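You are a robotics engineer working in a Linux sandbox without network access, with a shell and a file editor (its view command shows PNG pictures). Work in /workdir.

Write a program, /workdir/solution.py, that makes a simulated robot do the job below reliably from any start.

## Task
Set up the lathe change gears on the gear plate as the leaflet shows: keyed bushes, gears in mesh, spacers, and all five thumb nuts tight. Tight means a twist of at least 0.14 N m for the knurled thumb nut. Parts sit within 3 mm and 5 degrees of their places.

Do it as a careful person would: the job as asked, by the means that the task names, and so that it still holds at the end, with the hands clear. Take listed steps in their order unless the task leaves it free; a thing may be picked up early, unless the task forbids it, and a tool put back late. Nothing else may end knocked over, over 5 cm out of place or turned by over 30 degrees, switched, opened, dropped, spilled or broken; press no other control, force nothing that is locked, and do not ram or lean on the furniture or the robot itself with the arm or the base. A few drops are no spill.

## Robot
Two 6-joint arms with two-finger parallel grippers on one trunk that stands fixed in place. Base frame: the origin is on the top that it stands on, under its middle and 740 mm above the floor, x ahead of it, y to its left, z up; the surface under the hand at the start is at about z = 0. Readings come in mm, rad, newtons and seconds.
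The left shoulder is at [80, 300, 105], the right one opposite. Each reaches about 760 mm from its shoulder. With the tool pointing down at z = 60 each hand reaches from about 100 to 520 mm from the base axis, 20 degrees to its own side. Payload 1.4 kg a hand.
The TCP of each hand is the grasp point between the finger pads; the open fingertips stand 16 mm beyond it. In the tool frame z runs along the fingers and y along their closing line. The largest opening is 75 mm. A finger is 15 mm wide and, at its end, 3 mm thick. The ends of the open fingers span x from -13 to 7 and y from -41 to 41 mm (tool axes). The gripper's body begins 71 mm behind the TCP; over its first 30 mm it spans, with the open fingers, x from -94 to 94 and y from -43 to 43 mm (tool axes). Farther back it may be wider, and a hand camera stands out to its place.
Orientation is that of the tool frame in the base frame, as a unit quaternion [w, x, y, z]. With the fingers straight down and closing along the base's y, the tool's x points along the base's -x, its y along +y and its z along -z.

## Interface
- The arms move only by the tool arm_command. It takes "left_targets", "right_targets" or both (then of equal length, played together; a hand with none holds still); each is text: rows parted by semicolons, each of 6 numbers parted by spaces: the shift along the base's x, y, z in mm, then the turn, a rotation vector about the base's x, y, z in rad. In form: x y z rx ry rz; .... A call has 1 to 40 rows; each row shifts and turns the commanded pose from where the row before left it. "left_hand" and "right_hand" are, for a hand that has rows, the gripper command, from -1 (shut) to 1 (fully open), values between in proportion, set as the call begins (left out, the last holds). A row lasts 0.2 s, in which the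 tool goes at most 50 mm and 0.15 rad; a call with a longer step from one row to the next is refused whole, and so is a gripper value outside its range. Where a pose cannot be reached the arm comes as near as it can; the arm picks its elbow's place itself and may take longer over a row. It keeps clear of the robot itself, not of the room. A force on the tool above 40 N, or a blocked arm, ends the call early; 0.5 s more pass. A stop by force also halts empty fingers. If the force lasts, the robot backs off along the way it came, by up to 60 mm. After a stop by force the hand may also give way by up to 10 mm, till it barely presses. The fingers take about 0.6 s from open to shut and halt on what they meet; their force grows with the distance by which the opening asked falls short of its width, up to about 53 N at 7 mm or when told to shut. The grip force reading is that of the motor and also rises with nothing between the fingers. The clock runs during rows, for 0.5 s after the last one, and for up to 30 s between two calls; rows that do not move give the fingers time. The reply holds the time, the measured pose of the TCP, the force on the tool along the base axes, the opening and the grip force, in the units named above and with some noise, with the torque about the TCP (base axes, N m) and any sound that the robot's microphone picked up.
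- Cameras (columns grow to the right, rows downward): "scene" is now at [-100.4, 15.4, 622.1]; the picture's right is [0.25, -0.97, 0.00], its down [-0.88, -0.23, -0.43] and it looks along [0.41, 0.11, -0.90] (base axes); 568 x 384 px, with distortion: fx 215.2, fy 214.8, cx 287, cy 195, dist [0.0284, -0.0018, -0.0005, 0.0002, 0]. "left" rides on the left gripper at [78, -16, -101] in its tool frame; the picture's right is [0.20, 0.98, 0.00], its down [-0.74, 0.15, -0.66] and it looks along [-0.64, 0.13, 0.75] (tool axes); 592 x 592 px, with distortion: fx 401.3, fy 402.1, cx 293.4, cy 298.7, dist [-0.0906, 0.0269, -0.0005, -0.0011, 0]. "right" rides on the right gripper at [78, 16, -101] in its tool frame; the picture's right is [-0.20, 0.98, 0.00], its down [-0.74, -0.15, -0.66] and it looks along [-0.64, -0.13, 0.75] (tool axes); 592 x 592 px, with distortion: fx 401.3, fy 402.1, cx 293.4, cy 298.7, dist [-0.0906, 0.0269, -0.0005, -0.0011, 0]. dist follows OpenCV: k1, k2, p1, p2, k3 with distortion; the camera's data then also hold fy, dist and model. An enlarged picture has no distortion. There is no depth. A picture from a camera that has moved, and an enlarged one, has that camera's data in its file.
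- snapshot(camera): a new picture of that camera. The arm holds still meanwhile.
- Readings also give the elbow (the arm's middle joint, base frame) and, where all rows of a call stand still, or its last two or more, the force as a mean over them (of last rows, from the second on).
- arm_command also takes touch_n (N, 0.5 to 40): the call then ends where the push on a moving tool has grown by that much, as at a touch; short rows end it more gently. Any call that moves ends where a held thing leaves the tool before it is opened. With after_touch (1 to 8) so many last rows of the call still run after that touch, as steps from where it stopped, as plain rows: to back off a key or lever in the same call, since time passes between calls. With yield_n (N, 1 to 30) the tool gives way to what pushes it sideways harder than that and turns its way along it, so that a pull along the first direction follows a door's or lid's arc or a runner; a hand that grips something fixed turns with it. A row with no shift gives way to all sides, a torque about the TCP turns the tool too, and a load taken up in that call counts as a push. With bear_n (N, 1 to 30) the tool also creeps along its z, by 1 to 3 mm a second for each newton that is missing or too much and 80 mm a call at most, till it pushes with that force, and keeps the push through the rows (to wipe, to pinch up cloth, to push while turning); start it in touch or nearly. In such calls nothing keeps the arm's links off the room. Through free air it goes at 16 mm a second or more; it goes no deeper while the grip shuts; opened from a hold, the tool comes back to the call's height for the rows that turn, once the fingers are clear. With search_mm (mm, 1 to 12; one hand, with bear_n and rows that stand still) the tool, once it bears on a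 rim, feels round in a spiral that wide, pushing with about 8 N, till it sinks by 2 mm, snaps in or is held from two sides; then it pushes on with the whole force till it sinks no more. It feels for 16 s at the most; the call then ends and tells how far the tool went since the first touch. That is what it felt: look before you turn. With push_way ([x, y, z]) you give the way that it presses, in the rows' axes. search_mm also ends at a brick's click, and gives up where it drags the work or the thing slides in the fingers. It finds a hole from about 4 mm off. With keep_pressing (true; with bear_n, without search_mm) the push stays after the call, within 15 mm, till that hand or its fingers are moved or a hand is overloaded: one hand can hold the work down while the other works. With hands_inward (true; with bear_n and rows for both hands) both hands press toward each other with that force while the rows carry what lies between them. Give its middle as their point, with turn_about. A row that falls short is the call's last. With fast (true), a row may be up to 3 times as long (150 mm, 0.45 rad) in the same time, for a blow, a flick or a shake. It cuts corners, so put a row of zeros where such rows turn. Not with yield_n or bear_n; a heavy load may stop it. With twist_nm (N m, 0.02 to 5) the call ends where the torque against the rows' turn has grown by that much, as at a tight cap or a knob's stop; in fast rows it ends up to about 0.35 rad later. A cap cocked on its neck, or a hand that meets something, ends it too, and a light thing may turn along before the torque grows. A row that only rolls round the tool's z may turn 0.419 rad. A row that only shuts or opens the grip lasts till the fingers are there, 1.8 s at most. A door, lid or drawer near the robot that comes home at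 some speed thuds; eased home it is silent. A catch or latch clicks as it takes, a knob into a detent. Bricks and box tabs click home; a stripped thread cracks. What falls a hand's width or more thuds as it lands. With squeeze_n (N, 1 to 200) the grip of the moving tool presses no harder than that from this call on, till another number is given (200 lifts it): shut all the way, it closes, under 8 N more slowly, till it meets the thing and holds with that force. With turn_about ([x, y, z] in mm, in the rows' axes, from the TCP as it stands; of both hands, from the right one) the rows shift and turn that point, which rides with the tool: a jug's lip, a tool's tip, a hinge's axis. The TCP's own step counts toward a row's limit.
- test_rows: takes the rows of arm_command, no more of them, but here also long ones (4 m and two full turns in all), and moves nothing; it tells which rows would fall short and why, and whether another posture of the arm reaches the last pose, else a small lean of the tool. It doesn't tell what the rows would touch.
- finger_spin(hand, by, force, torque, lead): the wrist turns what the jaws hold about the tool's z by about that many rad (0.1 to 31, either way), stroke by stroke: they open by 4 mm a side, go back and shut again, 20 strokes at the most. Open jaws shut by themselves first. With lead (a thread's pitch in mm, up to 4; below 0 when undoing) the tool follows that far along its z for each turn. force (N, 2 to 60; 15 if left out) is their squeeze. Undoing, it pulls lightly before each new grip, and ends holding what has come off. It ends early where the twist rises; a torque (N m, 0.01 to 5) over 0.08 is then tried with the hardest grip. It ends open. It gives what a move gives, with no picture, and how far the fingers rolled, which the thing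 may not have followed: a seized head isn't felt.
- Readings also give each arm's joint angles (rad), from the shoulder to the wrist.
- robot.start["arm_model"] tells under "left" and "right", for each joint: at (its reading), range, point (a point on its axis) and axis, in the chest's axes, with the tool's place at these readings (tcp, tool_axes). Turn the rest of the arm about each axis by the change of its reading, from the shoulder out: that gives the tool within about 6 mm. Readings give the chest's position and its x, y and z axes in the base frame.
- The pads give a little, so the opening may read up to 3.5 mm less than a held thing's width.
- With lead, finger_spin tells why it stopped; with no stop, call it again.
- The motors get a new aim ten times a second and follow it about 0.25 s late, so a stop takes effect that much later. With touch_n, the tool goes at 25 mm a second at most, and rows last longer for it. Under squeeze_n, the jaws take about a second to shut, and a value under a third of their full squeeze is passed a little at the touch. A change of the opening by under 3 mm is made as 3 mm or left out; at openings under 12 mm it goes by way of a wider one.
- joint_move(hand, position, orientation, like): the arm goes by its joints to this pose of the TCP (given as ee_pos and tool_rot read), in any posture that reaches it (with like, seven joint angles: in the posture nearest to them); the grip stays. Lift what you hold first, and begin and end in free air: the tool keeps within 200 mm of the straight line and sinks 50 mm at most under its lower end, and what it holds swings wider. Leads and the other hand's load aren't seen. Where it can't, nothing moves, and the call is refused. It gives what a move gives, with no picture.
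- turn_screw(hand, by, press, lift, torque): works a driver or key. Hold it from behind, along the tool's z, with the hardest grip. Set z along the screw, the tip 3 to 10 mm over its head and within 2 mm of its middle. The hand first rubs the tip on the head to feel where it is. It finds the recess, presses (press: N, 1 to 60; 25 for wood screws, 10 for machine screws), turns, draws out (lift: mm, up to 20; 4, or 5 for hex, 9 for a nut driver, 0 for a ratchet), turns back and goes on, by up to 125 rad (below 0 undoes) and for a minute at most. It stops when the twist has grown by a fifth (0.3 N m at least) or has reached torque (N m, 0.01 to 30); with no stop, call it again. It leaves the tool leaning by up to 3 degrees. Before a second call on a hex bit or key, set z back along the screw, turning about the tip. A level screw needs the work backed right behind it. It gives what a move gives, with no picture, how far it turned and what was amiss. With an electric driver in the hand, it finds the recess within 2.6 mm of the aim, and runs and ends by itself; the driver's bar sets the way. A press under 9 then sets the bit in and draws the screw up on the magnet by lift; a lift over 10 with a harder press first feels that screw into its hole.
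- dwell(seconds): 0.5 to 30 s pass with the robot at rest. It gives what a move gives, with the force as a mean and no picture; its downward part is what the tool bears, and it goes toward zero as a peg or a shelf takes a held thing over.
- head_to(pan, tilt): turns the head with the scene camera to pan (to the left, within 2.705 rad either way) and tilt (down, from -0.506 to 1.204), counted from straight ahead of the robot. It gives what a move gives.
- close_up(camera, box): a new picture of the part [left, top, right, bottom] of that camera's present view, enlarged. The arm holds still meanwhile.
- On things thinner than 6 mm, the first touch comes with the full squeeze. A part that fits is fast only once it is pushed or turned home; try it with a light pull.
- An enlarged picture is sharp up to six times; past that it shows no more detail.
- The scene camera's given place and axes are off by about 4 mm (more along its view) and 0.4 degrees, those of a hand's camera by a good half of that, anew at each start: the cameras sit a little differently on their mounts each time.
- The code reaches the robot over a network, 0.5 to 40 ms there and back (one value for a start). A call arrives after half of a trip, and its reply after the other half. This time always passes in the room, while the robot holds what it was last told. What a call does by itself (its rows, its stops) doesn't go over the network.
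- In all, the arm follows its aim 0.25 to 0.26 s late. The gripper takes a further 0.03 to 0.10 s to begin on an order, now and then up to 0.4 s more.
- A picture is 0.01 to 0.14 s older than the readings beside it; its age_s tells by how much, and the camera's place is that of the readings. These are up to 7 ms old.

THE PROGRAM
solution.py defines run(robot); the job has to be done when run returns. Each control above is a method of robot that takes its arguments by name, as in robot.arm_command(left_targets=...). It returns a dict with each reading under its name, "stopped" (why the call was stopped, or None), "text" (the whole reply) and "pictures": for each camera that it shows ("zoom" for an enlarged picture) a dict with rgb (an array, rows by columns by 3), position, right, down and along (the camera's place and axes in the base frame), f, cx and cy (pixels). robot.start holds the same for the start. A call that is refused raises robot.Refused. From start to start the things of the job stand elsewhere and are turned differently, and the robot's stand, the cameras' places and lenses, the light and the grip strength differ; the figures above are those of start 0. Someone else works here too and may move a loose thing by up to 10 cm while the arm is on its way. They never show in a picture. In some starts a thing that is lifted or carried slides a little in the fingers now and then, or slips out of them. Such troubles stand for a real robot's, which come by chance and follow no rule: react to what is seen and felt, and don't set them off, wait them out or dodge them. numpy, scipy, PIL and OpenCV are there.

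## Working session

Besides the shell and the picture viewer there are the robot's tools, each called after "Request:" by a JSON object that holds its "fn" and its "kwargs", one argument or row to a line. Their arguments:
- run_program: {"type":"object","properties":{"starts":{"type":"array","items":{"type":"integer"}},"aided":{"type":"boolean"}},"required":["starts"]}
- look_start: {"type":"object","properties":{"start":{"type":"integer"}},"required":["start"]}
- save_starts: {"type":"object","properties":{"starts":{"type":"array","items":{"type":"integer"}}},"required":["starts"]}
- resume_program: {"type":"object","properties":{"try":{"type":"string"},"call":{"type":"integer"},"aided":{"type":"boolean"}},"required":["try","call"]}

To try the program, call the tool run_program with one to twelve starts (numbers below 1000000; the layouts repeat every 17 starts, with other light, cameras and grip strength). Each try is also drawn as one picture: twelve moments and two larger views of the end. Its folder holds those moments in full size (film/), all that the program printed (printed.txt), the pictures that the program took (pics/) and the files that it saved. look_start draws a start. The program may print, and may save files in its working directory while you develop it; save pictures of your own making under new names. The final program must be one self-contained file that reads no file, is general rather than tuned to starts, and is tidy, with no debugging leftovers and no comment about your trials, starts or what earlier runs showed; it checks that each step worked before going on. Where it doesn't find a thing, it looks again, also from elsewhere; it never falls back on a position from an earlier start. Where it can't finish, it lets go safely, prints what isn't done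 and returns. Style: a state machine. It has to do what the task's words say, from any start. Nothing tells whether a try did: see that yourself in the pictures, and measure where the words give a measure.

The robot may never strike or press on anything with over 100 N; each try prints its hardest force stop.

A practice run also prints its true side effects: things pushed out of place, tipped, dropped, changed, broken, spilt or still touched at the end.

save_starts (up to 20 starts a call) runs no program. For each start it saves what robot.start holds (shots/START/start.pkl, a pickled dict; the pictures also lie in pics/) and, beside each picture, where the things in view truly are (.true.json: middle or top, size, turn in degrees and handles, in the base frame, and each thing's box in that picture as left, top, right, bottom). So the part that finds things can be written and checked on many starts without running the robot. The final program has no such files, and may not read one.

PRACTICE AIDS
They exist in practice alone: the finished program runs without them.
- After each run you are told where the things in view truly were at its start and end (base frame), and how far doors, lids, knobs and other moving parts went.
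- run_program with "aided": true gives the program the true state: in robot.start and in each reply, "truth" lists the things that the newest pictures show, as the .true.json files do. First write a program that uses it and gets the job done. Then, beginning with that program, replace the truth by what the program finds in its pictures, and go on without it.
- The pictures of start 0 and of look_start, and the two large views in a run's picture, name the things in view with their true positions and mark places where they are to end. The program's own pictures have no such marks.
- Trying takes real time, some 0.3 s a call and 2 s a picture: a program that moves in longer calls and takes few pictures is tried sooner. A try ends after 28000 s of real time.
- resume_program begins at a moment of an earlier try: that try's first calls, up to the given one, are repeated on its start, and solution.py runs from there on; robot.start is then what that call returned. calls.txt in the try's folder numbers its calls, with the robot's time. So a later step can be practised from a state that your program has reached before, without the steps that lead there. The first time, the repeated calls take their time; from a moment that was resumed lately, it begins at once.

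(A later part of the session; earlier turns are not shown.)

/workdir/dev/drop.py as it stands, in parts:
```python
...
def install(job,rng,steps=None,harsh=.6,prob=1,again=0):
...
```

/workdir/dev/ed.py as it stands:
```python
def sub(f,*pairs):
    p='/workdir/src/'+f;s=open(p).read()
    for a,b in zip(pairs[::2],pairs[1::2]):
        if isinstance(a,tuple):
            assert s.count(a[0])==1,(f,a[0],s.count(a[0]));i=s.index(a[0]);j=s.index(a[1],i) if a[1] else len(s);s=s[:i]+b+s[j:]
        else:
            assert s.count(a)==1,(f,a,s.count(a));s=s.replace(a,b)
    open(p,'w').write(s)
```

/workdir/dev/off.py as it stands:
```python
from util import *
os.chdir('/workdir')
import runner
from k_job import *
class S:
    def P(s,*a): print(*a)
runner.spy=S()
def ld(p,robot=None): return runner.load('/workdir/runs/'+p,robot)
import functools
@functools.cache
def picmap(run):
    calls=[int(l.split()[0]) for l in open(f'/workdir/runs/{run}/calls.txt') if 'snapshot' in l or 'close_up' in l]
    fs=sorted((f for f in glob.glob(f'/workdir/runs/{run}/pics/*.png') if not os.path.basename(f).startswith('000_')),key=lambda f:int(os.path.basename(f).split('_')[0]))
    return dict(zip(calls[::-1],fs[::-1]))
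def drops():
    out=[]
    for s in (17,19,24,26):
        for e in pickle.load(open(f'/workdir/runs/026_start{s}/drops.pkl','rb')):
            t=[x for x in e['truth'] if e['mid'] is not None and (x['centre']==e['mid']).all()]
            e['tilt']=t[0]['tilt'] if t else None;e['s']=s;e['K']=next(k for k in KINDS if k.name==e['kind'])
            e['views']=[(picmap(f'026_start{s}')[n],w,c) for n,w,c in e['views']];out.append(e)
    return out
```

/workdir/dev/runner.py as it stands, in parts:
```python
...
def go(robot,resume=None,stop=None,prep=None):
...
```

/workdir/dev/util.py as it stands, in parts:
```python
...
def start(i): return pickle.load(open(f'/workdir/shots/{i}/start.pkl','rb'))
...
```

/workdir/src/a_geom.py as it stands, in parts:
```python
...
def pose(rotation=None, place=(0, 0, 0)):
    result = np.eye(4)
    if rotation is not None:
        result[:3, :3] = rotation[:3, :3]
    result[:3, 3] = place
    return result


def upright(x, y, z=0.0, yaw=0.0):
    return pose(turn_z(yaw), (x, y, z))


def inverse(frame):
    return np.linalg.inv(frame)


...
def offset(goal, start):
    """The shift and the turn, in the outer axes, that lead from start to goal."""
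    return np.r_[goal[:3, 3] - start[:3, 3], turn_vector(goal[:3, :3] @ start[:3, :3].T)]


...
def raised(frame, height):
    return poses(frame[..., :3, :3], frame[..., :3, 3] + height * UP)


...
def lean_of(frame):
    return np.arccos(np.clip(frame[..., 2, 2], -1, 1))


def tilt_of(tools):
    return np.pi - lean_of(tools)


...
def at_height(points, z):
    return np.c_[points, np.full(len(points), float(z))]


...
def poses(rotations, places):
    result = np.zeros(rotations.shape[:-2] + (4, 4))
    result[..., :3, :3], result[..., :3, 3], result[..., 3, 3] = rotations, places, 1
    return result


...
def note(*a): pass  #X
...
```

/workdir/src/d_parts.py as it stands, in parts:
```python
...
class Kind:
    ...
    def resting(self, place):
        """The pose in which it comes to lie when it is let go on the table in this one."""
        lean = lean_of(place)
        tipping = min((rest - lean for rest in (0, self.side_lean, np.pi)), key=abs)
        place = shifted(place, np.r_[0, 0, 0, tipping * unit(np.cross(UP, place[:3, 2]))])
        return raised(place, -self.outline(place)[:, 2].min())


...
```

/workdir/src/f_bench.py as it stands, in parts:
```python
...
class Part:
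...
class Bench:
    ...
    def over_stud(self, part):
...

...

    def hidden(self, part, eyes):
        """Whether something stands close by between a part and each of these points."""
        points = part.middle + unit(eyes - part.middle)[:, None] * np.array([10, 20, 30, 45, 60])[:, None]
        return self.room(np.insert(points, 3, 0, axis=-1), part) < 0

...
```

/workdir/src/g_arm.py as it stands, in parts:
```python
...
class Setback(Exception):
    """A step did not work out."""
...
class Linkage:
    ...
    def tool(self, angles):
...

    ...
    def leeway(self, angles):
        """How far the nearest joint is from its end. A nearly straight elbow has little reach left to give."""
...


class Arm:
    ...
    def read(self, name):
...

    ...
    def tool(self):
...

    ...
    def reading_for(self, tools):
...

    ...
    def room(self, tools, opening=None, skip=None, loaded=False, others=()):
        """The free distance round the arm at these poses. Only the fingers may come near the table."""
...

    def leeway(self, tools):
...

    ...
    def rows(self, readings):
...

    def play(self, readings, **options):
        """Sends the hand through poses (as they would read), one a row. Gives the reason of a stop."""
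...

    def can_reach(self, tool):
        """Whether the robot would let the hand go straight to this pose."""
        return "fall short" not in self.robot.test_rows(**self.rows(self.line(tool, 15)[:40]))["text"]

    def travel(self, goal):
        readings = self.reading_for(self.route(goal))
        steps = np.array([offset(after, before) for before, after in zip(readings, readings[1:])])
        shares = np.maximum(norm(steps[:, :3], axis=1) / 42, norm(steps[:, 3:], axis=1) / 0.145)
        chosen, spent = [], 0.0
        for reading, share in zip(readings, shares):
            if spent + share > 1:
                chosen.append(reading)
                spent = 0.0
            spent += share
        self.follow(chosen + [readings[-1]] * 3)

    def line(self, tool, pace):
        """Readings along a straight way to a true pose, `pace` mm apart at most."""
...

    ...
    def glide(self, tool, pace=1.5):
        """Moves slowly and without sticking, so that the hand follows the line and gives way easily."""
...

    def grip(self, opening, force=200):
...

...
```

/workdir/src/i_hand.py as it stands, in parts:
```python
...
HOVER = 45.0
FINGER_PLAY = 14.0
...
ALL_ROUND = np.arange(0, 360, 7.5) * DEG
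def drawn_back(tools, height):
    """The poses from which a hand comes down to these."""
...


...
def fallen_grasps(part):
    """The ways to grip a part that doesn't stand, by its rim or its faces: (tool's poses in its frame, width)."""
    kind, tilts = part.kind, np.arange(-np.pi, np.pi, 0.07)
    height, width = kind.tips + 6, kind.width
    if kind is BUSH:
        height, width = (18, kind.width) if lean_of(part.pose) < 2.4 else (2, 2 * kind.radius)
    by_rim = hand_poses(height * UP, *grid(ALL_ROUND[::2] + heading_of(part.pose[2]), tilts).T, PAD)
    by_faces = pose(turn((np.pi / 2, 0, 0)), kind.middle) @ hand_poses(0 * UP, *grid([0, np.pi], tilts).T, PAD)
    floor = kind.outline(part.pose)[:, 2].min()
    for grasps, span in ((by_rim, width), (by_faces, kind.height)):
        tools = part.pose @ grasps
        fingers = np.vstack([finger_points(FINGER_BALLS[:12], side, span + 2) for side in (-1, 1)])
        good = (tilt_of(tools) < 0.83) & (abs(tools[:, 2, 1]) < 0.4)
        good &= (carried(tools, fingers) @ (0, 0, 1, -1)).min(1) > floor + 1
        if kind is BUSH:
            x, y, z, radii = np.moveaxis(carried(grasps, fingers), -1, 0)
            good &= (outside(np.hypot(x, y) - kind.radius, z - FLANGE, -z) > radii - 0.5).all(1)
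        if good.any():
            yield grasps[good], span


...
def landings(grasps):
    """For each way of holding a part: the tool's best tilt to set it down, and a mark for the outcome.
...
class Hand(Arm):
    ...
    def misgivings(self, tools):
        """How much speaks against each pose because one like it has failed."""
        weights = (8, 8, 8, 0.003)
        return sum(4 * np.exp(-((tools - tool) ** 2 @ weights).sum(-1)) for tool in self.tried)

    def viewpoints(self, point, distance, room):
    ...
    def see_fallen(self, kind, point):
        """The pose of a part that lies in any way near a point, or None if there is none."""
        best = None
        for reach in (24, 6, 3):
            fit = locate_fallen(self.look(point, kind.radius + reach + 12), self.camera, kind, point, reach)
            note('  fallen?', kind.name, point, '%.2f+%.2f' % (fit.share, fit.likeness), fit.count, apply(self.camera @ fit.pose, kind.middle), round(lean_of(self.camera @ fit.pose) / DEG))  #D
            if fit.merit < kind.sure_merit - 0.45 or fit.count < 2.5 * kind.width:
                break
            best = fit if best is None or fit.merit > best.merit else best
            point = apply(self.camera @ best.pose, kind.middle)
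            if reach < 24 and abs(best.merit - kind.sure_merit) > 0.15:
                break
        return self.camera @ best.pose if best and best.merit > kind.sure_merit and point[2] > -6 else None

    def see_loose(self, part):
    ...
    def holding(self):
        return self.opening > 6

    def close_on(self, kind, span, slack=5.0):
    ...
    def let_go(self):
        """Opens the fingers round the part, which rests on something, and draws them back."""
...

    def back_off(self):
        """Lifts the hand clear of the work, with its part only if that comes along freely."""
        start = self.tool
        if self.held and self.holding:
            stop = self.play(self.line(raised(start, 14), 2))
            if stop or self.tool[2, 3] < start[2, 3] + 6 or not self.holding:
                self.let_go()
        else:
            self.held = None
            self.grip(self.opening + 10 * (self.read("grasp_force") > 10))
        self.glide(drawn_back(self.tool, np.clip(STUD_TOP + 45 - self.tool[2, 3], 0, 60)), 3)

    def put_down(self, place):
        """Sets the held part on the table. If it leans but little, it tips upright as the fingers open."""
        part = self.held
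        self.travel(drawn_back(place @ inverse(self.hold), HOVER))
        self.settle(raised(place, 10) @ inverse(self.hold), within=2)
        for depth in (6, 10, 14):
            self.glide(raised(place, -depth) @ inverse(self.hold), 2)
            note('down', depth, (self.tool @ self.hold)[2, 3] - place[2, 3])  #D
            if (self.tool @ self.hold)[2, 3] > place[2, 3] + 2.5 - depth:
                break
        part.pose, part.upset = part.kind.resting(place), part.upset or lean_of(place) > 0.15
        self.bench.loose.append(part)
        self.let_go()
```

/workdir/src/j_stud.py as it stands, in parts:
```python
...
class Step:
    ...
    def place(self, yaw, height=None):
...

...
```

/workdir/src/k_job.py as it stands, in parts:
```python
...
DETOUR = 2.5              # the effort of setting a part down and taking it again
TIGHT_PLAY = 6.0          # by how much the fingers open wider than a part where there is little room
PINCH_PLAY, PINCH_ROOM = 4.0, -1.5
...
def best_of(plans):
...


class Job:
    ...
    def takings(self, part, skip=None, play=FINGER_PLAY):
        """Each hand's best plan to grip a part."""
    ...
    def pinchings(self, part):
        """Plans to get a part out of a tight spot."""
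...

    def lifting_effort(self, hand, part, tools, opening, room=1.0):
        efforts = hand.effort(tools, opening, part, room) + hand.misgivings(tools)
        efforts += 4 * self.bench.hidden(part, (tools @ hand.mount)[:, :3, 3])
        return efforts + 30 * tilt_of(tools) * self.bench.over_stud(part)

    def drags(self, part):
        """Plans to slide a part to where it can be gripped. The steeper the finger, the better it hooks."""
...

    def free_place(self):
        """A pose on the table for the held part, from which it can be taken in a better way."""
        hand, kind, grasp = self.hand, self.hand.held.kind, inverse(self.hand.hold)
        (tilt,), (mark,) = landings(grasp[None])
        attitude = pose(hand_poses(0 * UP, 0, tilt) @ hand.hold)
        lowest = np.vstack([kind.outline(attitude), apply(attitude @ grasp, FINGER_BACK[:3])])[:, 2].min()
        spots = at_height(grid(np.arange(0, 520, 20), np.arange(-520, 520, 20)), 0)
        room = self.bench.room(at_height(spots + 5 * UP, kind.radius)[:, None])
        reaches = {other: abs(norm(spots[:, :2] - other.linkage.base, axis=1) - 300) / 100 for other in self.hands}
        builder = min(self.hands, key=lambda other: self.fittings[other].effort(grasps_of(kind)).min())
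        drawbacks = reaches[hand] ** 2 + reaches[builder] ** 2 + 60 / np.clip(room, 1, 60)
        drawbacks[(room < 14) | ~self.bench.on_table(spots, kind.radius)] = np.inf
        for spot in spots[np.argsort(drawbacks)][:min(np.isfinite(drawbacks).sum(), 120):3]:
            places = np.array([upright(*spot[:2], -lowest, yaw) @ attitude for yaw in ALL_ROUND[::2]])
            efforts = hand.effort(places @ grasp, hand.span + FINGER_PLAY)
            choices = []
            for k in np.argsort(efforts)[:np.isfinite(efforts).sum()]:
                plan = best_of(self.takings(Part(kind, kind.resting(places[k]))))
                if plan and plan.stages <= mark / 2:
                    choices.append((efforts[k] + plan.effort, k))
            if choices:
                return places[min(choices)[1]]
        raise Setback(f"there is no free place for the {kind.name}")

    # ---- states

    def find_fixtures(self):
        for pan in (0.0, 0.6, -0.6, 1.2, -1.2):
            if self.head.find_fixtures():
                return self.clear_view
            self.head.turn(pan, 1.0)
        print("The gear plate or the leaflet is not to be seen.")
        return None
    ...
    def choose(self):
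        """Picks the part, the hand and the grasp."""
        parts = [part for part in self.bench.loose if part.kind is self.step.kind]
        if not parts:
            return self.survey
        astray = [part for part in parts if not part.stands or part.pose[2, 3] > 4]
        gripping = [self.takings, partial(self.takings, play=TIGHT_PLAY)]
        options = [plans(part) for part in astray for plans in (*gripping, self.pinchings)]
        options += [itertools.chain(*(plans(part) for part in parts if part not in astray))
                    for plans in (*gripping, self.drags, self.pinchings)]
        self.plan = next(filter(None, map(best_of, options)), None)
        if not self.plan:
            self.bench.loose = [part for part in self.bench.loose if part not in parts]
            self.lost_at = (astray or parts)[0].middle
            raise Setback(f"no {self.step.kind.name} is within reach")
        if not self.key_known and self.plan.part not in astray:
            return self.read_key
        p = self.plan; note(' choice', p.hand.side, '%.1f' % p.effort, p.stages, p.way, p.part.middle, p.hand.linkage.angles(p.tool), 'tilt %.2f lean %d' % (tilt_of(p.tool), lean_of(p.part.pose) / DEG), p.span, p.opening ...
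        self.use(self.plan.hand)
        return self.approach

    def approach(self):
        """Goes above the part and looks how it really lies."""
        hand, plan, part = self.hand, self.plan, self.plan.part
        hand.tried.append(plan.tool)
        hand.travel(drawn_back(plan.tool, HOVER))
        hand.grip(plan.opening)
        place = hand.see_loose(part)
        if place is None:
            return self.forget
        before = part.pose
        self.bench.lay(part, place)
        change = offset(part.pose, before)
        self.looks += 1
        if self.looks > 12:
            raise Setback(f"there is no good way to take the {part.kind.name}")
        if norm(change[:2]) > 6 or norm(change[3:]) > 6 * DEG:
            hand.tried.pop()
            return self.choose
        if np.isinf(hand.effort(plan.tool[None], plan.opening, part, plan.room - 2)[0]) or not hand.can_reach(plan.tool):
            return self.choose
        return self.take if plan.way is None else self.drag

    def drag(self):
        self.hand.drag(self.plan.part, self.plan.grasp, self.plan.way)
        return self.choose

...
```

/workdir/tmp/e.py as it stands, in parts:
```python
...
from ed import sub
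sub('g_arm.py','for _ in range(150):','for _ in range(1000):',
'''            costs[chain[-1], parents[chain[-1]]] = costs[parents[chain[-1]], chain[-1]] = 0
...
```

```bash
cd /workdir/dev; cat > e_.py <<'E'
from ed import sub
sub('g_arm.py',
('    def can_reach(self, tool):','        steps = np.array([offset(after, before) for before, after in zip(readings, readings[1:])])'),
'''    def admits(self, tools):
        """Whether the robot would let the hand go through these poses."""
        readings = self.reading_for(np.array(tools[::-(len(tools) // 40 + 1)][::-1]))
        return "fall short" not in self.robot.test_rows(**self.rows(readings))["text"]

    def travel(self, goal):
        self.go_along(self.route(goal))

    def go_along(self, route):
        readings = self.reading_for(route)
''')
sub('i_hand.py',
"        return self.opening > 6\n","        return self.opening > 6 and self.read(\"grasp_force\") > 10\n",
"""    height, width = kind.tips + 6, kind.width
    if kind is BUSH:
        height, width = (18, kind.width) if lean_of(part.pose) < 2.4 else (2, 2 * kind.radius)
""",
"""    on_head = lean_of(part.pose) > 2.4
    height, width = kind.height - kind.tips - 4 if on_head else kind.tips + 6, kind.width
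    if kind is BUSH:
        height, width = (2, 2 * kind.radius) if on_head else (18, kind.width)
""",
"""        return sum(4 * np.exp(-((tools - tool) ** 2 @ weights).sum(-1)) for tool in self.tried)
""",
"""        sums = sum(4 * np.exp(-((tools - tool) ** 2 @ weights).sum(-1)) for tool in self.tried)
        return np.where(sums > 6, np.inf, sums)
""",
"""        return self.camera @ best.pose if best and best.merit > kind.sure_merit and point[2] > -6 else None
""",
"""        if best and best.merit > kind.sure_merit and self.bench.bears(kind, self.camera @ best.pose):
            return self.camera @ best.pose
        return None
""",
('        start = self.tool\n        if self.held and self.holding:','    def put_down'),
'''        start = self.tool
        if not (self.held and self.holding):
            self.held = None
            self.grip(self.opening + 10 * (self.read("grasp_force") > 10))
        elif start[2, 3] < STUD_TOP + 30 and self.leeway(raised(start, 14)) > 0:
            stop = self.play(self.line(raised(start, 14), 2))
            if stop or self.tool[2, 3] < start[2, 3] + 6 or not self.holding:
                self.let_go()
        heights = np.linspace(np.clip(STUD_TOP + 45 - self.tool[2, 3], 0, 60), 0, 5)
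        tools = (drawn_back(self.tool, height) for height in heights)
        self.glide(next((tool for tool in tools if self.leeway(tool) > 0), self.tool), 3)

''')
sub('f_bench.py',
'''    def hidden(self, part, eyes):''',
'''    def bears(self, kind, place):
        """Whether there is something for a part in this pose to rest on."""
        outline = kind.outline(place)
        lowest = outline[:, 2].min()
        return lowest > -14 and min(lowest, self.room(at_height(outline, 0))) < 8

    def hidden(self, part, eyes):''')
sub('k_job.py',
"        return efforts + 30 * tilt_of(tools) * self.bench.over_stud(part)\n",
"        return efforts + 30 * tilt_of(tools) * (part.stands or self.bench.over_stud(part))\n",
"""        options += [itertools.chain(*(plans(part) for part in parts if part not in astray))
                    for plans in (*gripping, self.drags, self.pinchings)]
""",
"""        options += [itertools.chain(*(plans(part) for part in parts if part not in astray))
                    for plans in (*gripping, self.shiftings)]
""",
'''    def free_place(self):''',
'''    def shiftings(self, part):
        """Plans to get a standing part away from where it can't be gripped well."""
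        yield from self.pinchings(part)
        yield from self.drags(part)

    def free_place(self):''',
"""        hand.tried.append(plan.tool)
        hand.travel(drawn_back(plan.tool, HOVER))
        hand.grip(plan.opening)
""",
"""        self.looks += 1
        if self.looks > 20:
            raise Setback(f"there is no good way to take the {part.kind.name}")
        hand.tried.append(plan.tool)
        hand.grip(min(plan.opening, hand.opening))
        route = hand.route(drawn_back(plan.tool, HOVER))
        if not hand.admits([*route, plan.tool]):
            note(' refused')  #D
            hand.tried.append(plan.tool)
            return self.choose
        hand.go_along(route)
        hand.grip(plan.opening)
""",
"""        self.looks += 1
        if self.looks > 12:
            raise Setback(f"there is no good way to take the {part.kind.name}")
""","",
"not hand.can_reach(plan.tool)","not hand.admits([plan.tool])")
E
python e_.py; cat seq.py; grep -n "test_rows" -A1 ../runs/029_start56/replies.txt | tail -8 | cut -c1-600
```

```text
from feas import *
import g_arm
for i in (map(int,sys.argv[1:]) if sys.argv[1:] else range(17)):
    job=mk(i);b=job.bench;job.use=lambda h:setattr(job,'hand',h);out=[]
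    runner.spy.P=lambda *a:None
    while job.steps:
        job.begin_step();job.key_known=True;st=job.step
        try:
            if job.choose()==job.survey: raise KeyError
        except KeyError: print(i,st,'absent')
        except Setback as e: print(i,st,'FAIL',e);b.loose.remove(next(p for p in b.loose if p.kind is st.kind))
        else:
            q=job.plan;b.loose.remove(q.part)
            room=q.hand.room(q.tool[None],q.opening,q.part)[0]
            if q.effort>8.5 or room<5 or q.opening-q.span<10: print(' ',i,st,q.part.pose[:2,3].round(),'%.1f'%q.effort,q.hand.side,'tilt %.2f room %.0f'%(tilt_of(q.tool),room),q.opening-q.span,q.way)
        f=job.fittings[job.hand]
        if st.kind is BUSH:
            f=min(job.fittings.values(),key=lambda f:f.effort(grasps_of(BUSH)).min());yaw=f.headings[0]-np.pi-yaw_of(b.plate)
        else: yaw=yaw_of(b.stacks[st.stud][0].pose)
        b.stacks[st.stud].append(Part(st.kind,st.place(yaw)));job.steps.pop(0)
9041:== 598 test_rows {'left_targets': '-1.10390 -0.62611 -14.77493 -0.00017 -0...3'} 
9042-every row is in reach
--
9643:== 635 test_rows {'right_targets': '-1.31684 0.00545 -14.89094 0.00010 0.000..3'} 
9644-every row is in reach
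--
10019:== 654 test_rows {'left_targets': '-0.47587 0.60064 -14.69003 0.00006 0.000..3'} 
10020-every row is in reach
```

```bash
cd /workdir/dev; time (python seq.py 0 1 2 3 4 5 6 7 8 > ../tmp/s1.txt 2>&1 & python seq.py 9 10 11 12 13 14 15 16 > ../tmp/s2.txt 2>&1; wait); cat ../tmp/s1.txt ../tmp/s2.txt; grep -h -A1 "test_rows" ../runs/0*/replies.txt | grep -v "test_rows\|^--\|every row" | cut -c1-400 | head
```

```text
0 thumb nut on stud 2 absent
0 thumb nut on stud 3 absent
0 thumb nut on stud 4 absent
0 thumb nut on stud 5 absent
1 gear 24 on stud 3 absent
1 gear 22 on stud 1 absent
1 thumb nut on stud 4 absent
1 thumb nut on stud 5 absent
  2 keyed bush on stud 5 [ 649. -516.] 12.3 right tilt 0.72 room 25 14.0 None
  2 spacer on stud 1 [ 634. -231.] 9.1 right tilt 0.60 room 34 13.999999999999996 None
  2 spacer on stud 2 [ 723. -389.] 11.8 right tilt 0.82 room 4 13.999999999999996 None
  2 spacer on stud 5 [ 809. -327.] 32.9 right tilt 1.15 room 32 56.0 [-100.    0.    0.]
  2 thumb nut on stud 5 [ 622. -376.] 8.6 right tilt 0.60 room 36 14.0 None
  3 keyed bush on stud 5 [ 672. -381.] 8.6 right tilt 0.72 room 25 14.0 None
  3 spacer on stud 5 [ 715. -283.] 11.2 right tilt 0.82 room 4 13.999999999999996 None
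  3 thumb nut on stud 5 [ 637. -464.] 9.0 right tilt 0.60 room 36 14.0 None
  4 gear 22 on stud 1 [750. 365.] 22.9 left tilt 0.85 room 54 56.0 [-100.    0.    0.]
  4 gear 27 on stud 5 [692. 533.] 20.4 left tilt 0.75 room 60 56.0 [-86.6 -50.    0. ]
  4 thumb nut on stud 5 [142. 248.] 7.1 left tilt 0.30 room 5 14.0 None
5 gear 28 on stud 4 absent
  5 gear 26 on stud 3 [101. 436.] 4.9 left tilt 0.00 room 2 14.0 None
  5 spacer on stud 5 [169. 216.] 9.4 left tilt 0.60 room 1 5.9999999999999964 None
5 thumb nut on stud 3 absent
5 thumb nut on stud 4 absent
5 thumb nut on stud 5 absent
6 gear 22 on stud 1 absent
6 thumb nut on stud 3 absent
6 thumb nut on stud 4 absent
6 thumb nut on stud 5 absent
  7 gear 26 on stud 3 [ 109. -151.] 5.2 right tilt 0.15 room 2 14.0 None
  7 spacer on stud 5 [ 700. -244.] 10.8 right tilt 0.82 room 4 13.999999999999996 None
8 gear 24 on stud 3 absent
8 thumb nut on stud 3 absent
8 thumb nut on stud 4 absent
8 thumb nut on stud 5 absent
  9 gear 20 on stud 4 [614. 608.] 9.2 left tilt 0.72 room 18 14.0 None
  9 gear 28 on stud 4 [702. 384.] 9.7 left tilt 0.72 room 18 14.0 None
  10 keyed bush on stud 2 [ 307. -303.] 4.0 right tilt 0.00 room 5 14.0 None
  10 spacer on stud 5 [ 587. -599.] 9.6 right tilt 0.72 room 18 13.999999999999996 None
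  10 thumb nut on stud 5 [ 632. -225.] 8.6 right tilt 0.60 room 19 14.0 None
  11 keyed bush on stud 5 [103. 192.] 11.3 left tilt 0.45 room 2 14.0 None
11 gear 24 on stud 3 absent
11 thumb nut on stud 3 absent
11 thumb nut on stud 4 absent
11 thumb nut on stud 5 absent
12 thumb nut on stud 2 absent
12 thumb nut on stud 3 absent
12 thumb nut on stud 4 absent
12 thumb nut on stud 5 absent
  13 gear 25 on stud 2 [720. 432.] 21.9 left tilt 0.75 room 30 56.0 [-34.64 -20.     0.  ]
  13 gear 27 on stud 5 [678. 256.] 8.9 left tilt 0.72 room 18 14.0 None
  13 spacer on stud 2 [-91. -40.] 8.5 right tilt 0.15 room 4 13.999999999999996 None
14 gear 22 on stud 1 absent
14 gear 27 on stud 5 absent
14 thumb nut on stud 4 absent
14 thumb nut on stud 5 absent
  15 keyed bush on stud 5 [220.  33.] 8.9 right tilt 0.82 room 1 6.0 None
15 gear 22 on stud 1 absent
  15 spacer on stud 5 [ 508. -179.] 8.6 right tilt 0.60 room 19 13.999999999999996 None
15 thumb nut on stud 3 absent
15 thumb nut on stud 4 absent
15 thumb nut on stud 5 absent
  16 keyed bush on stud 5 [143. 244.] 7.4 left tilt 0.15 room 5 14.0 None
  16 gear 26 on stud 3 [704. 443.] 10.4 left tilt 0.82 room 4 14.0 None
left hand would fall short: row 3 (row 3: the arm would meet the robot's body; short by 14.0 mm and 0.0 rad; no clear posture reaches the last pose from here; it does with the tool turned by [-0.175, 0.192, 0.0] rad about the base axes)
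left hand would fall short: row 1, 2, 3 (row 1: the arm would meet the robot's body; short by 7.0 mm and 0.0 rad; no clear posture reaches the last pose from here)
left hand would fall short: row 1, 2, 3 (row 1: the arm would meet the robot's body; short by 8.0 mm and 0.0 rad; no clear posture reaches the last pose from here)
right hand would fall short: row 2, 3 (row 2: the arm would meet the robot's body; short by 5.0 mm and 0.0 rad; no clear posture reaches the last pose from here; it does with the tool turned by [-0.436, 0.279, 0.07] rad about the base axes)
real	0m28.224s
user	0m51.476s
sys	0m2.122s
```

```bash
cd /workdir/dev; ls ../runs/029_start46/st | sort -n | tail -12 | tr '\n' ' '; ls ../runs/029_start37/st | sort -n | tail -12| tr '\n' ' '; ls ../runs/029_start40/st | sort -n | tail -12| tr '\n' ' '; echo; cd ..; ./lg 029_start46 845 30; ./lg 029_start40 1120 30
```

```text
792_forget.pkl 792_recover.pkl 797_check.pkl 801_survey.pkl 849_approach.pkl 849_begin_step.pkl 849_choose.pkl 855_take.pkl 861_recover.pkl 861_set_aside.pkl 863_recover.pkl 865_recover.pkl 1001_forget.pkl 1001_recover.pkl 1006_check.pkl 1010_survey.pkl 1079_approach.pkl 1079_begin_step.pkl 1079_choose.pkl 1085_take.pkl 1091_recover.pkl 1091_set_aside.pkl 1093_recover.pkl 1095_recover.pkl 1047_forget.pkl 1047_recover.pkl 1052_check.pkl 1056_survey.pkl 1131_approach.pkl 1131_begin_step.pkl 1131_choose.pkl 1137_take.pkl 1144_recover.pkl 1144_set_aside.pkl 1145_recover.pkl 1146_recover.pkl 
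[847 1362s] comb [372.74 446.71 10. ] [0 0 0 0 0 0 734 0 14 0 295 0 0 536]
[848 1362s] fallen? nut [375.82 357.32 10. ] 0.70+0.43 250 [392.83 350.68 6.92] 179
[849 1362s] fallen? nut [392.83 350.68 6.92] 0.88+0.48 248 [391.87 350.71 7.69] 180
[849 1362s] == begin_step nut on stud 1 t1567 c123 m247
[849 1362s] == choose nut on stud 1 t1567 c123 m247
[849 1362s] choice left 1.2 3 None [391.87 350.71 7.69] [0.26 0.39 1.55 1.2 0. -1.01] tilt 0.00 lean 179 24.0 28.0
[849 1362s] == approach nut on stud 1 t1567 c123 m266
[852 1369s] fallen? nut [391.87 350.71 7.69] 0.73+0.45 257 [392.3 349.93 7.79] 180
[853 1369s] fallen? nut [392.3 349.93 7.79] 0.83+0.49 254 [392.28 349.97 7.76] 180
[854 1369s] fallen? nut [392.28 349.97 7.76] 0.83+0.49 253 [392.25 349.99 7.75] 180
[855 1369s] == take nut on stud 1 t1578 c127 m266
[857 1376s] see nut sh 0.83 lk 0.60 key 0.00 252 [-0.62 0.08 -0.14 -0.08 -0.05 0.07]
[859 1380s] at grasp [1.07 -0.34 0.47 0.01 0. 0.01]
[860 1381s] gripped 21.5 59.0
[861 1383s] == set_aside nut on stud 1 t1585 c127 m266
[861 1383s] SETBACK there is no free place for the nut
[861 1383s] == recover nut on stud 1 t1589 c130 m266
[863 1391s] SETBACK there is no free place for the nut
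[863 1391s] == recover nut on stud 1 t1602 c134 m266
[865 1398s] SETBACK there is no free place for the nut
[865 1398s] == recover nut on stud 1 t1616 c137 m266
[1120 1670s] comb [366.58 625.49 10. ] [0 0 0 1 0 230 487 15 784 608 910]
[1121 1670s] fallen? nut [399.88 698.23 10. ] 0.32+0.01 154 [412.72 691.86 28.36] 151
[1122 1670s] fallen? nut [363.5 714.88 10. ] 0.08+-0.03 139 [379.8 726.34 4.79] 101
[1123 1670s] fallen? nut [416.52 734.6 10. ] 0.32+0.01 157 [411.47 727.61 9.03] 151
[1124 1670s] fallen? nut [452.89 717.96 10. ] 0.31+-0.00 158 [445.69 731.24 6.95] 151
[1125 1670s] fallen? nut [380.15 751.25 10. ] 0.32+0.01 155 [383.55 738.98 2.72] 151
[1128 1679s] comb [445.49 413.42 10. ] [0 121 0 0 2 0 0 363 0 0 0 0 482]
[1129 1679s] fallen? nut [428.84 377.04 10. ] 0.40+0.05 141 [433.22 355.43 26.09] 59
[1130 1679s] fallen? nut [448.57 324.03 10. ] 0.73+0.48 251 [477.97 354.69 6.46] 179
[1131 1679s] fallen? nut [477.97 354.69 6.46] 0.87+0.51 250 [476.35 354.66 7.61] 180
[1131 1679s] == begin_step nut on stud 1 t2018 c225 m240
[1131 1679s] == choose nut on stud 1 t2018 c225 m240
[1131 1679s] choice left 2.0 3 None [476.35 354.66 7.61] [0.03 0.6 1.23 1.31 -0. 1.67] tilt 0.00 lean 179 24.0 28.0
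[1131 1679s] == approach nut on stud 1 t2018 c225 m256
[1134 1689s] fallen? nut [476.35 354.66 7.61] 0.58+0.40 257 [478.69 354.06 4.74] 178
[1135 1689s] fallen? nut [478.69 354.06 4.74] 0.69+0.43 261 [478.49 355.68 7.64] 180
[1136 1689s] fallen? nut [478.49 355.68 7.64] 0.74+0.46 261 [478.47 355.77 7.7 ] 180
[1137 1689s] == take nut on stud 1 t2032 c230 m256
[1139 1697s] see nut sh 0.79 lk 0.52 key 0.00 246 [-0.2 0.24 0.06 -0.07 0.07 0.1 ]
[1142 1704s] at grasp [0.18 0.04 -0.41 -0.17 -0.02 0.04]
[1143 1705s] gripped 22.6 52.6
[1144 1707s] == set_aside nut on stud 1 t2043 c230 m256
[1144 1707s] SETBACK there is no free place for the nut
[1144 1707s] == recover nut on stud 1 t2047 c234 m256
[1145 1711s] SETBACK the left arm doesn't reach that far
[1145 1711s] == recover nut on stud 1 t2053 c234 m256
[1146 1713s] SETBACK the left arm doesn't reach that far
[1146 1713s] == recover nut on stud 1 t2055 c234 m256
```

```bash
cd /workdir/dev; cat > t_.py <<'E'
from off import *
import time
for p in ('029_start46/st/849_choose.pkl','029_start40/st/1131_choose.pkl','029_start37/st/1079_choose.pkl'):
    j=ld(p);j.use=lambda h:setattr(j,'hand',h)
    print(p)
    for k in range(4):
        t=time.time();j.choose();pl=j.plan;h=j.hand
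        if not pl.stages: break
        j.bench.loose.remove(pl.part);h.held,h.hold,h.span=pl.part,inverse(pl.grasp),pl.span
        try: place=j.free_place()
        except Setback as e: print(e);break
        print('  aside',place[:3,3],lean_of(place)/DEG,tilt_of(place@pl.grasp),'%.1fs'%(time.time()-t))
        pl.part.pose=pl.part.kind.resting(place);j.bench.loose.append(pl.part);h.held=None
E
python t_.py
```

```text
029_start46/st/849_choose.pkl
there is no free place for the thumb nut
029_start40/st/1131_choose.pkl
there is no free place for the thumb nut
029_start37/st/1079_choose.pkl
there is no free place for the thumb nut
```

```bash
cd /workdir/dev; cat > t_.py <<'E'
from off import *
import time
for p in ('029_start46/st/849_choose.pkl',):
    j=ld(p);j.use=lambda h:setattr(j,'hand',h)
    print(p, runner.spy)
    j.choose();pl=j.plan;h=j.hand
    print(pl.effort,pl.stages,pl.room,tilt_of(pl.tool),pl.span,landings(pl.grasp[None]))
    for g,span in fallen_grasps(pl.part):
        T=pl.part.pose@g;m=landings(g)[1]
        print(span,len(g),tilt_of(T).max(),m.min(),np.isfinite(j.lifting_effort(h,pl.part,T,span+14)).sum())
E
python t_.py
```

```text
029_start46/st/849_choose.pkl <off.S object at 0x7fea94363a10>
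25.24080285030594 3 1.0 0.005141274274678587 24 (array([0.]), array([4.]))
24 245 0.46804403290494 4.0 141
```

```bash
cd /workdir/dev; cat > e_.py <<'E'
from ed import sub
sub('i_hand.py',"kind.height - kind.tips - 4 if on_head","kind.height - kind.tips - 6 if on_head")
E
python e_.py; cat > t_.py <<'E'
from off import *
import time
for p in ('029_start46/st/849_choose.pkl','029_start40/st/1131_choose.pkl','029_start37/st/1079_choose.pkl'):
    j=ld(p);j.use=lambda h:setattr(j,'hand',h)
    print(p)
    for k in range(4):
        t=time.time();j.choose();pl=j.plan;h=j.hand
        print(' plan',pl.effort,pl.stages,pl.room,tilt_of(pl.tool),pl.span,landings(pl.grasp[None]))
        if not pl.stages: break
        j.bench.loose.remove(pl.part);h.held,h.hold,h.span=pl.part,inverse(pl.grasp),pl.span
        try: place=j.free_place()
        except Setback as e: print(e);break
        print('  aside',place[:3,3],lean_of(place)/DEG,tilt_of(place@pl.grasp),'%.1fs'%(time.time()-t))
        pl.part.pose=pl.part.kind.resting(place);j.bench.loose.append(pl.part);h.held=None
E
python t_.py
```

```text
029_start46/st/849_choose.pkl
 plan 15.534216055869493 2 1.0 0.6795580404473363 24 (array([0.75]), array([2.11]))
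  aside [300.   480.    13.59] 97.88453063844847 0.7500000000000009 0.5s
 plan 4.080135232500991 1 1.0 0.652388980384699 24 (array([0.75]), array([0.17]))
  aside [300.   480.     1.68] 9.649030188301797 0.7500000000000009 0.9s
 plan 2.93504812076654 0 1.0 0.0 24 (array([0.]), array([0.]))
029_start40/st/1131_choose.pkl
 plan 16.017206825311735 2 1.0 0.6813291414908886 24 (array([0.75]), array([2.11]))
  aside [300.   480.    13.59] 97.88453063844847 0.7500000000000009 0.4s
 plan 4.401585850350993 1 1.0 0.5823889803846991 24 (array([0.75]), array([0.24]))
  aside [300.   480.     2.37] 13.659734754217618 0.7500000000000009 0.8s
 plan 3.211997942829804 0 1.0 0.0 24 (array([0.]), array([0.]))
029_start37/st/1079_choose.pkl
 plan 15.340460869698955 2 1.0 0.6859117106694268 24 (array([0.75]), array([2.11]))
  aside [ 340.   -400.     13.58] 97.88453063844845 0.7500000000000009 0.3s
 plan 5.098372033705431 1 1.0 0.442388980384699 24 (array([0.75]), array([0.38]))
  aside [ 340.  -400.     3.7] 21.681143886049124 0.7500000000000009 0.6s
 plan 3.0077274755959413 0 1.0 0.0 24 (array([0.]), array([0.]))
```

```bash
cd /workdir/dev; cat > e_.py <<'E'
from ed import sub
sub('k_job.py',
('        for spot in spots[np.argsort(drawbacks)][:min(np.isfinite(drawbacks).sum(), 120):3]:','    # ---- states'),
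'''        best, least = None, np.inf
        for spot in spots[np.argsort(drawbacks)][:min(np.isfinite(drawbacks).sum(), 120):3]:
            places = np.array([upright(*spot[:2], -lowest, yaw) @ attitude for yaw in ALL_ROUND[::2]])
            for place, effort in zip(places, hand.effort(places @ grasp, hand.span + FINGER_PLAY)):
                if effort < least:
                    plan = best_of(self.takings(Part(kind, kind.resting(place))))
                    effort += plan.effort if plan and plan.stages <= mark / 2 else NO_GAIN
                    best, least = (place, effort) if effort < least else (best, least)
            if least < NO_GAIN:
                break
        if best is None:
            raise Setback(f"there is no free place for the {kind.name}")
        return best

''',
"TIGHT_PLAY = 6.0 ","NO_GAIN = 100.0           # the effort of setting it down so that it is no easier to take\nTIGHT_PLAY = 6.0 ")
E
python e_.py; python t_.py; cat > ../solution.py <<'E'
import sys; sys.path[:0]=['/workdir/dev']
import runner, drop
from k_job import *
def run(robot):
    rng=np.random.default_rng(int(abs(robot.start['left_ee_pos'][0])*10+abs(robot.start['left_ee_pos'][2])*1000))
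    runner.go(robot,stop=lambda j:j.setbacks>=6,prep=lambda j:drop.install(j,rng,None,.3,lambda s:(1 if s.stud==4 else .25) if s.kind is NUT else 0,again=3))
E
rm -f ../tmp/stop; df -h /workdir | tail -1; du -sh ../runs; free -m; python -c "print([(s,s%17) for s in (73,62,64,55,66,53,54,57)])"
```

```text
029_start46/st/849_choose.pkl
 plan 15.534216055869493 2 1.0 0.6795580404473363 24 (array([0.75]), array([2.11]))
  aside [300.   480.    13.59] 97.88453063844847 0.7500000000000009 0.4s
 plan 4.080135232500991 1 1.0 0.652388980384699 24 (array([0.75]), array([0.17]))
  aside [300.   480.     1.68] 9.649030188301797 0.7500000000000009 0.8s
 plan 2.93504812076654 0 1.0 0.0 24 (array([0.]), array([0.]))
029_start40/st/1131_choose.pkl
 plan 16.017206825311735 2 1.0 0.6813291414908886 24 (array([0.75]), array([2.11]))
  aside [300.   480.    13.59] 97.88453063844847 0.7500000000000009 0.4s
 plan 4.401585850350993 1 1.0 0.5823889803846991 24 (array([0.75]), array([0.24]))
  aside [300.   480.     2.37] 13.659734754217618 0.7500000000000009 0.8s
 plan 3.211997942829804 0 1.0 0.0 24 (array([0.]), array([0.]))
029_start37/st/1079_choose.pkl
 plan 15.340460869698955 2 1.0 0.6859117106694268 24 (array([0.75]), array([2.11]))
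  aside [ 340.   -400.     13.58] 97.88453063844845 0.7500000000000009 0.3s
 plan 5.098372033705431 1 1.0 0.442388980384699 24 (array([0.75]), array([0.38]))
  aside [ 340.  -400.     3.7] 21.681143886049124 0.7500000000000009 0.6s
 plan 3.0077274755959413 0 1.0 0.0 24 (array([0.]), array([0.]))
/dev/vda        252G  6.5G   75G   8% /
5.0G	../runs
               total        used        free      shared  buff/cache   available
Mem:            3984         402        3376          13         462        3582
Swap:              0           0           0
[(73, 5), (62, 11), (64, 13), (55, 4), (66, 15), (53, 2), (54, 3), (57, 6)]
```

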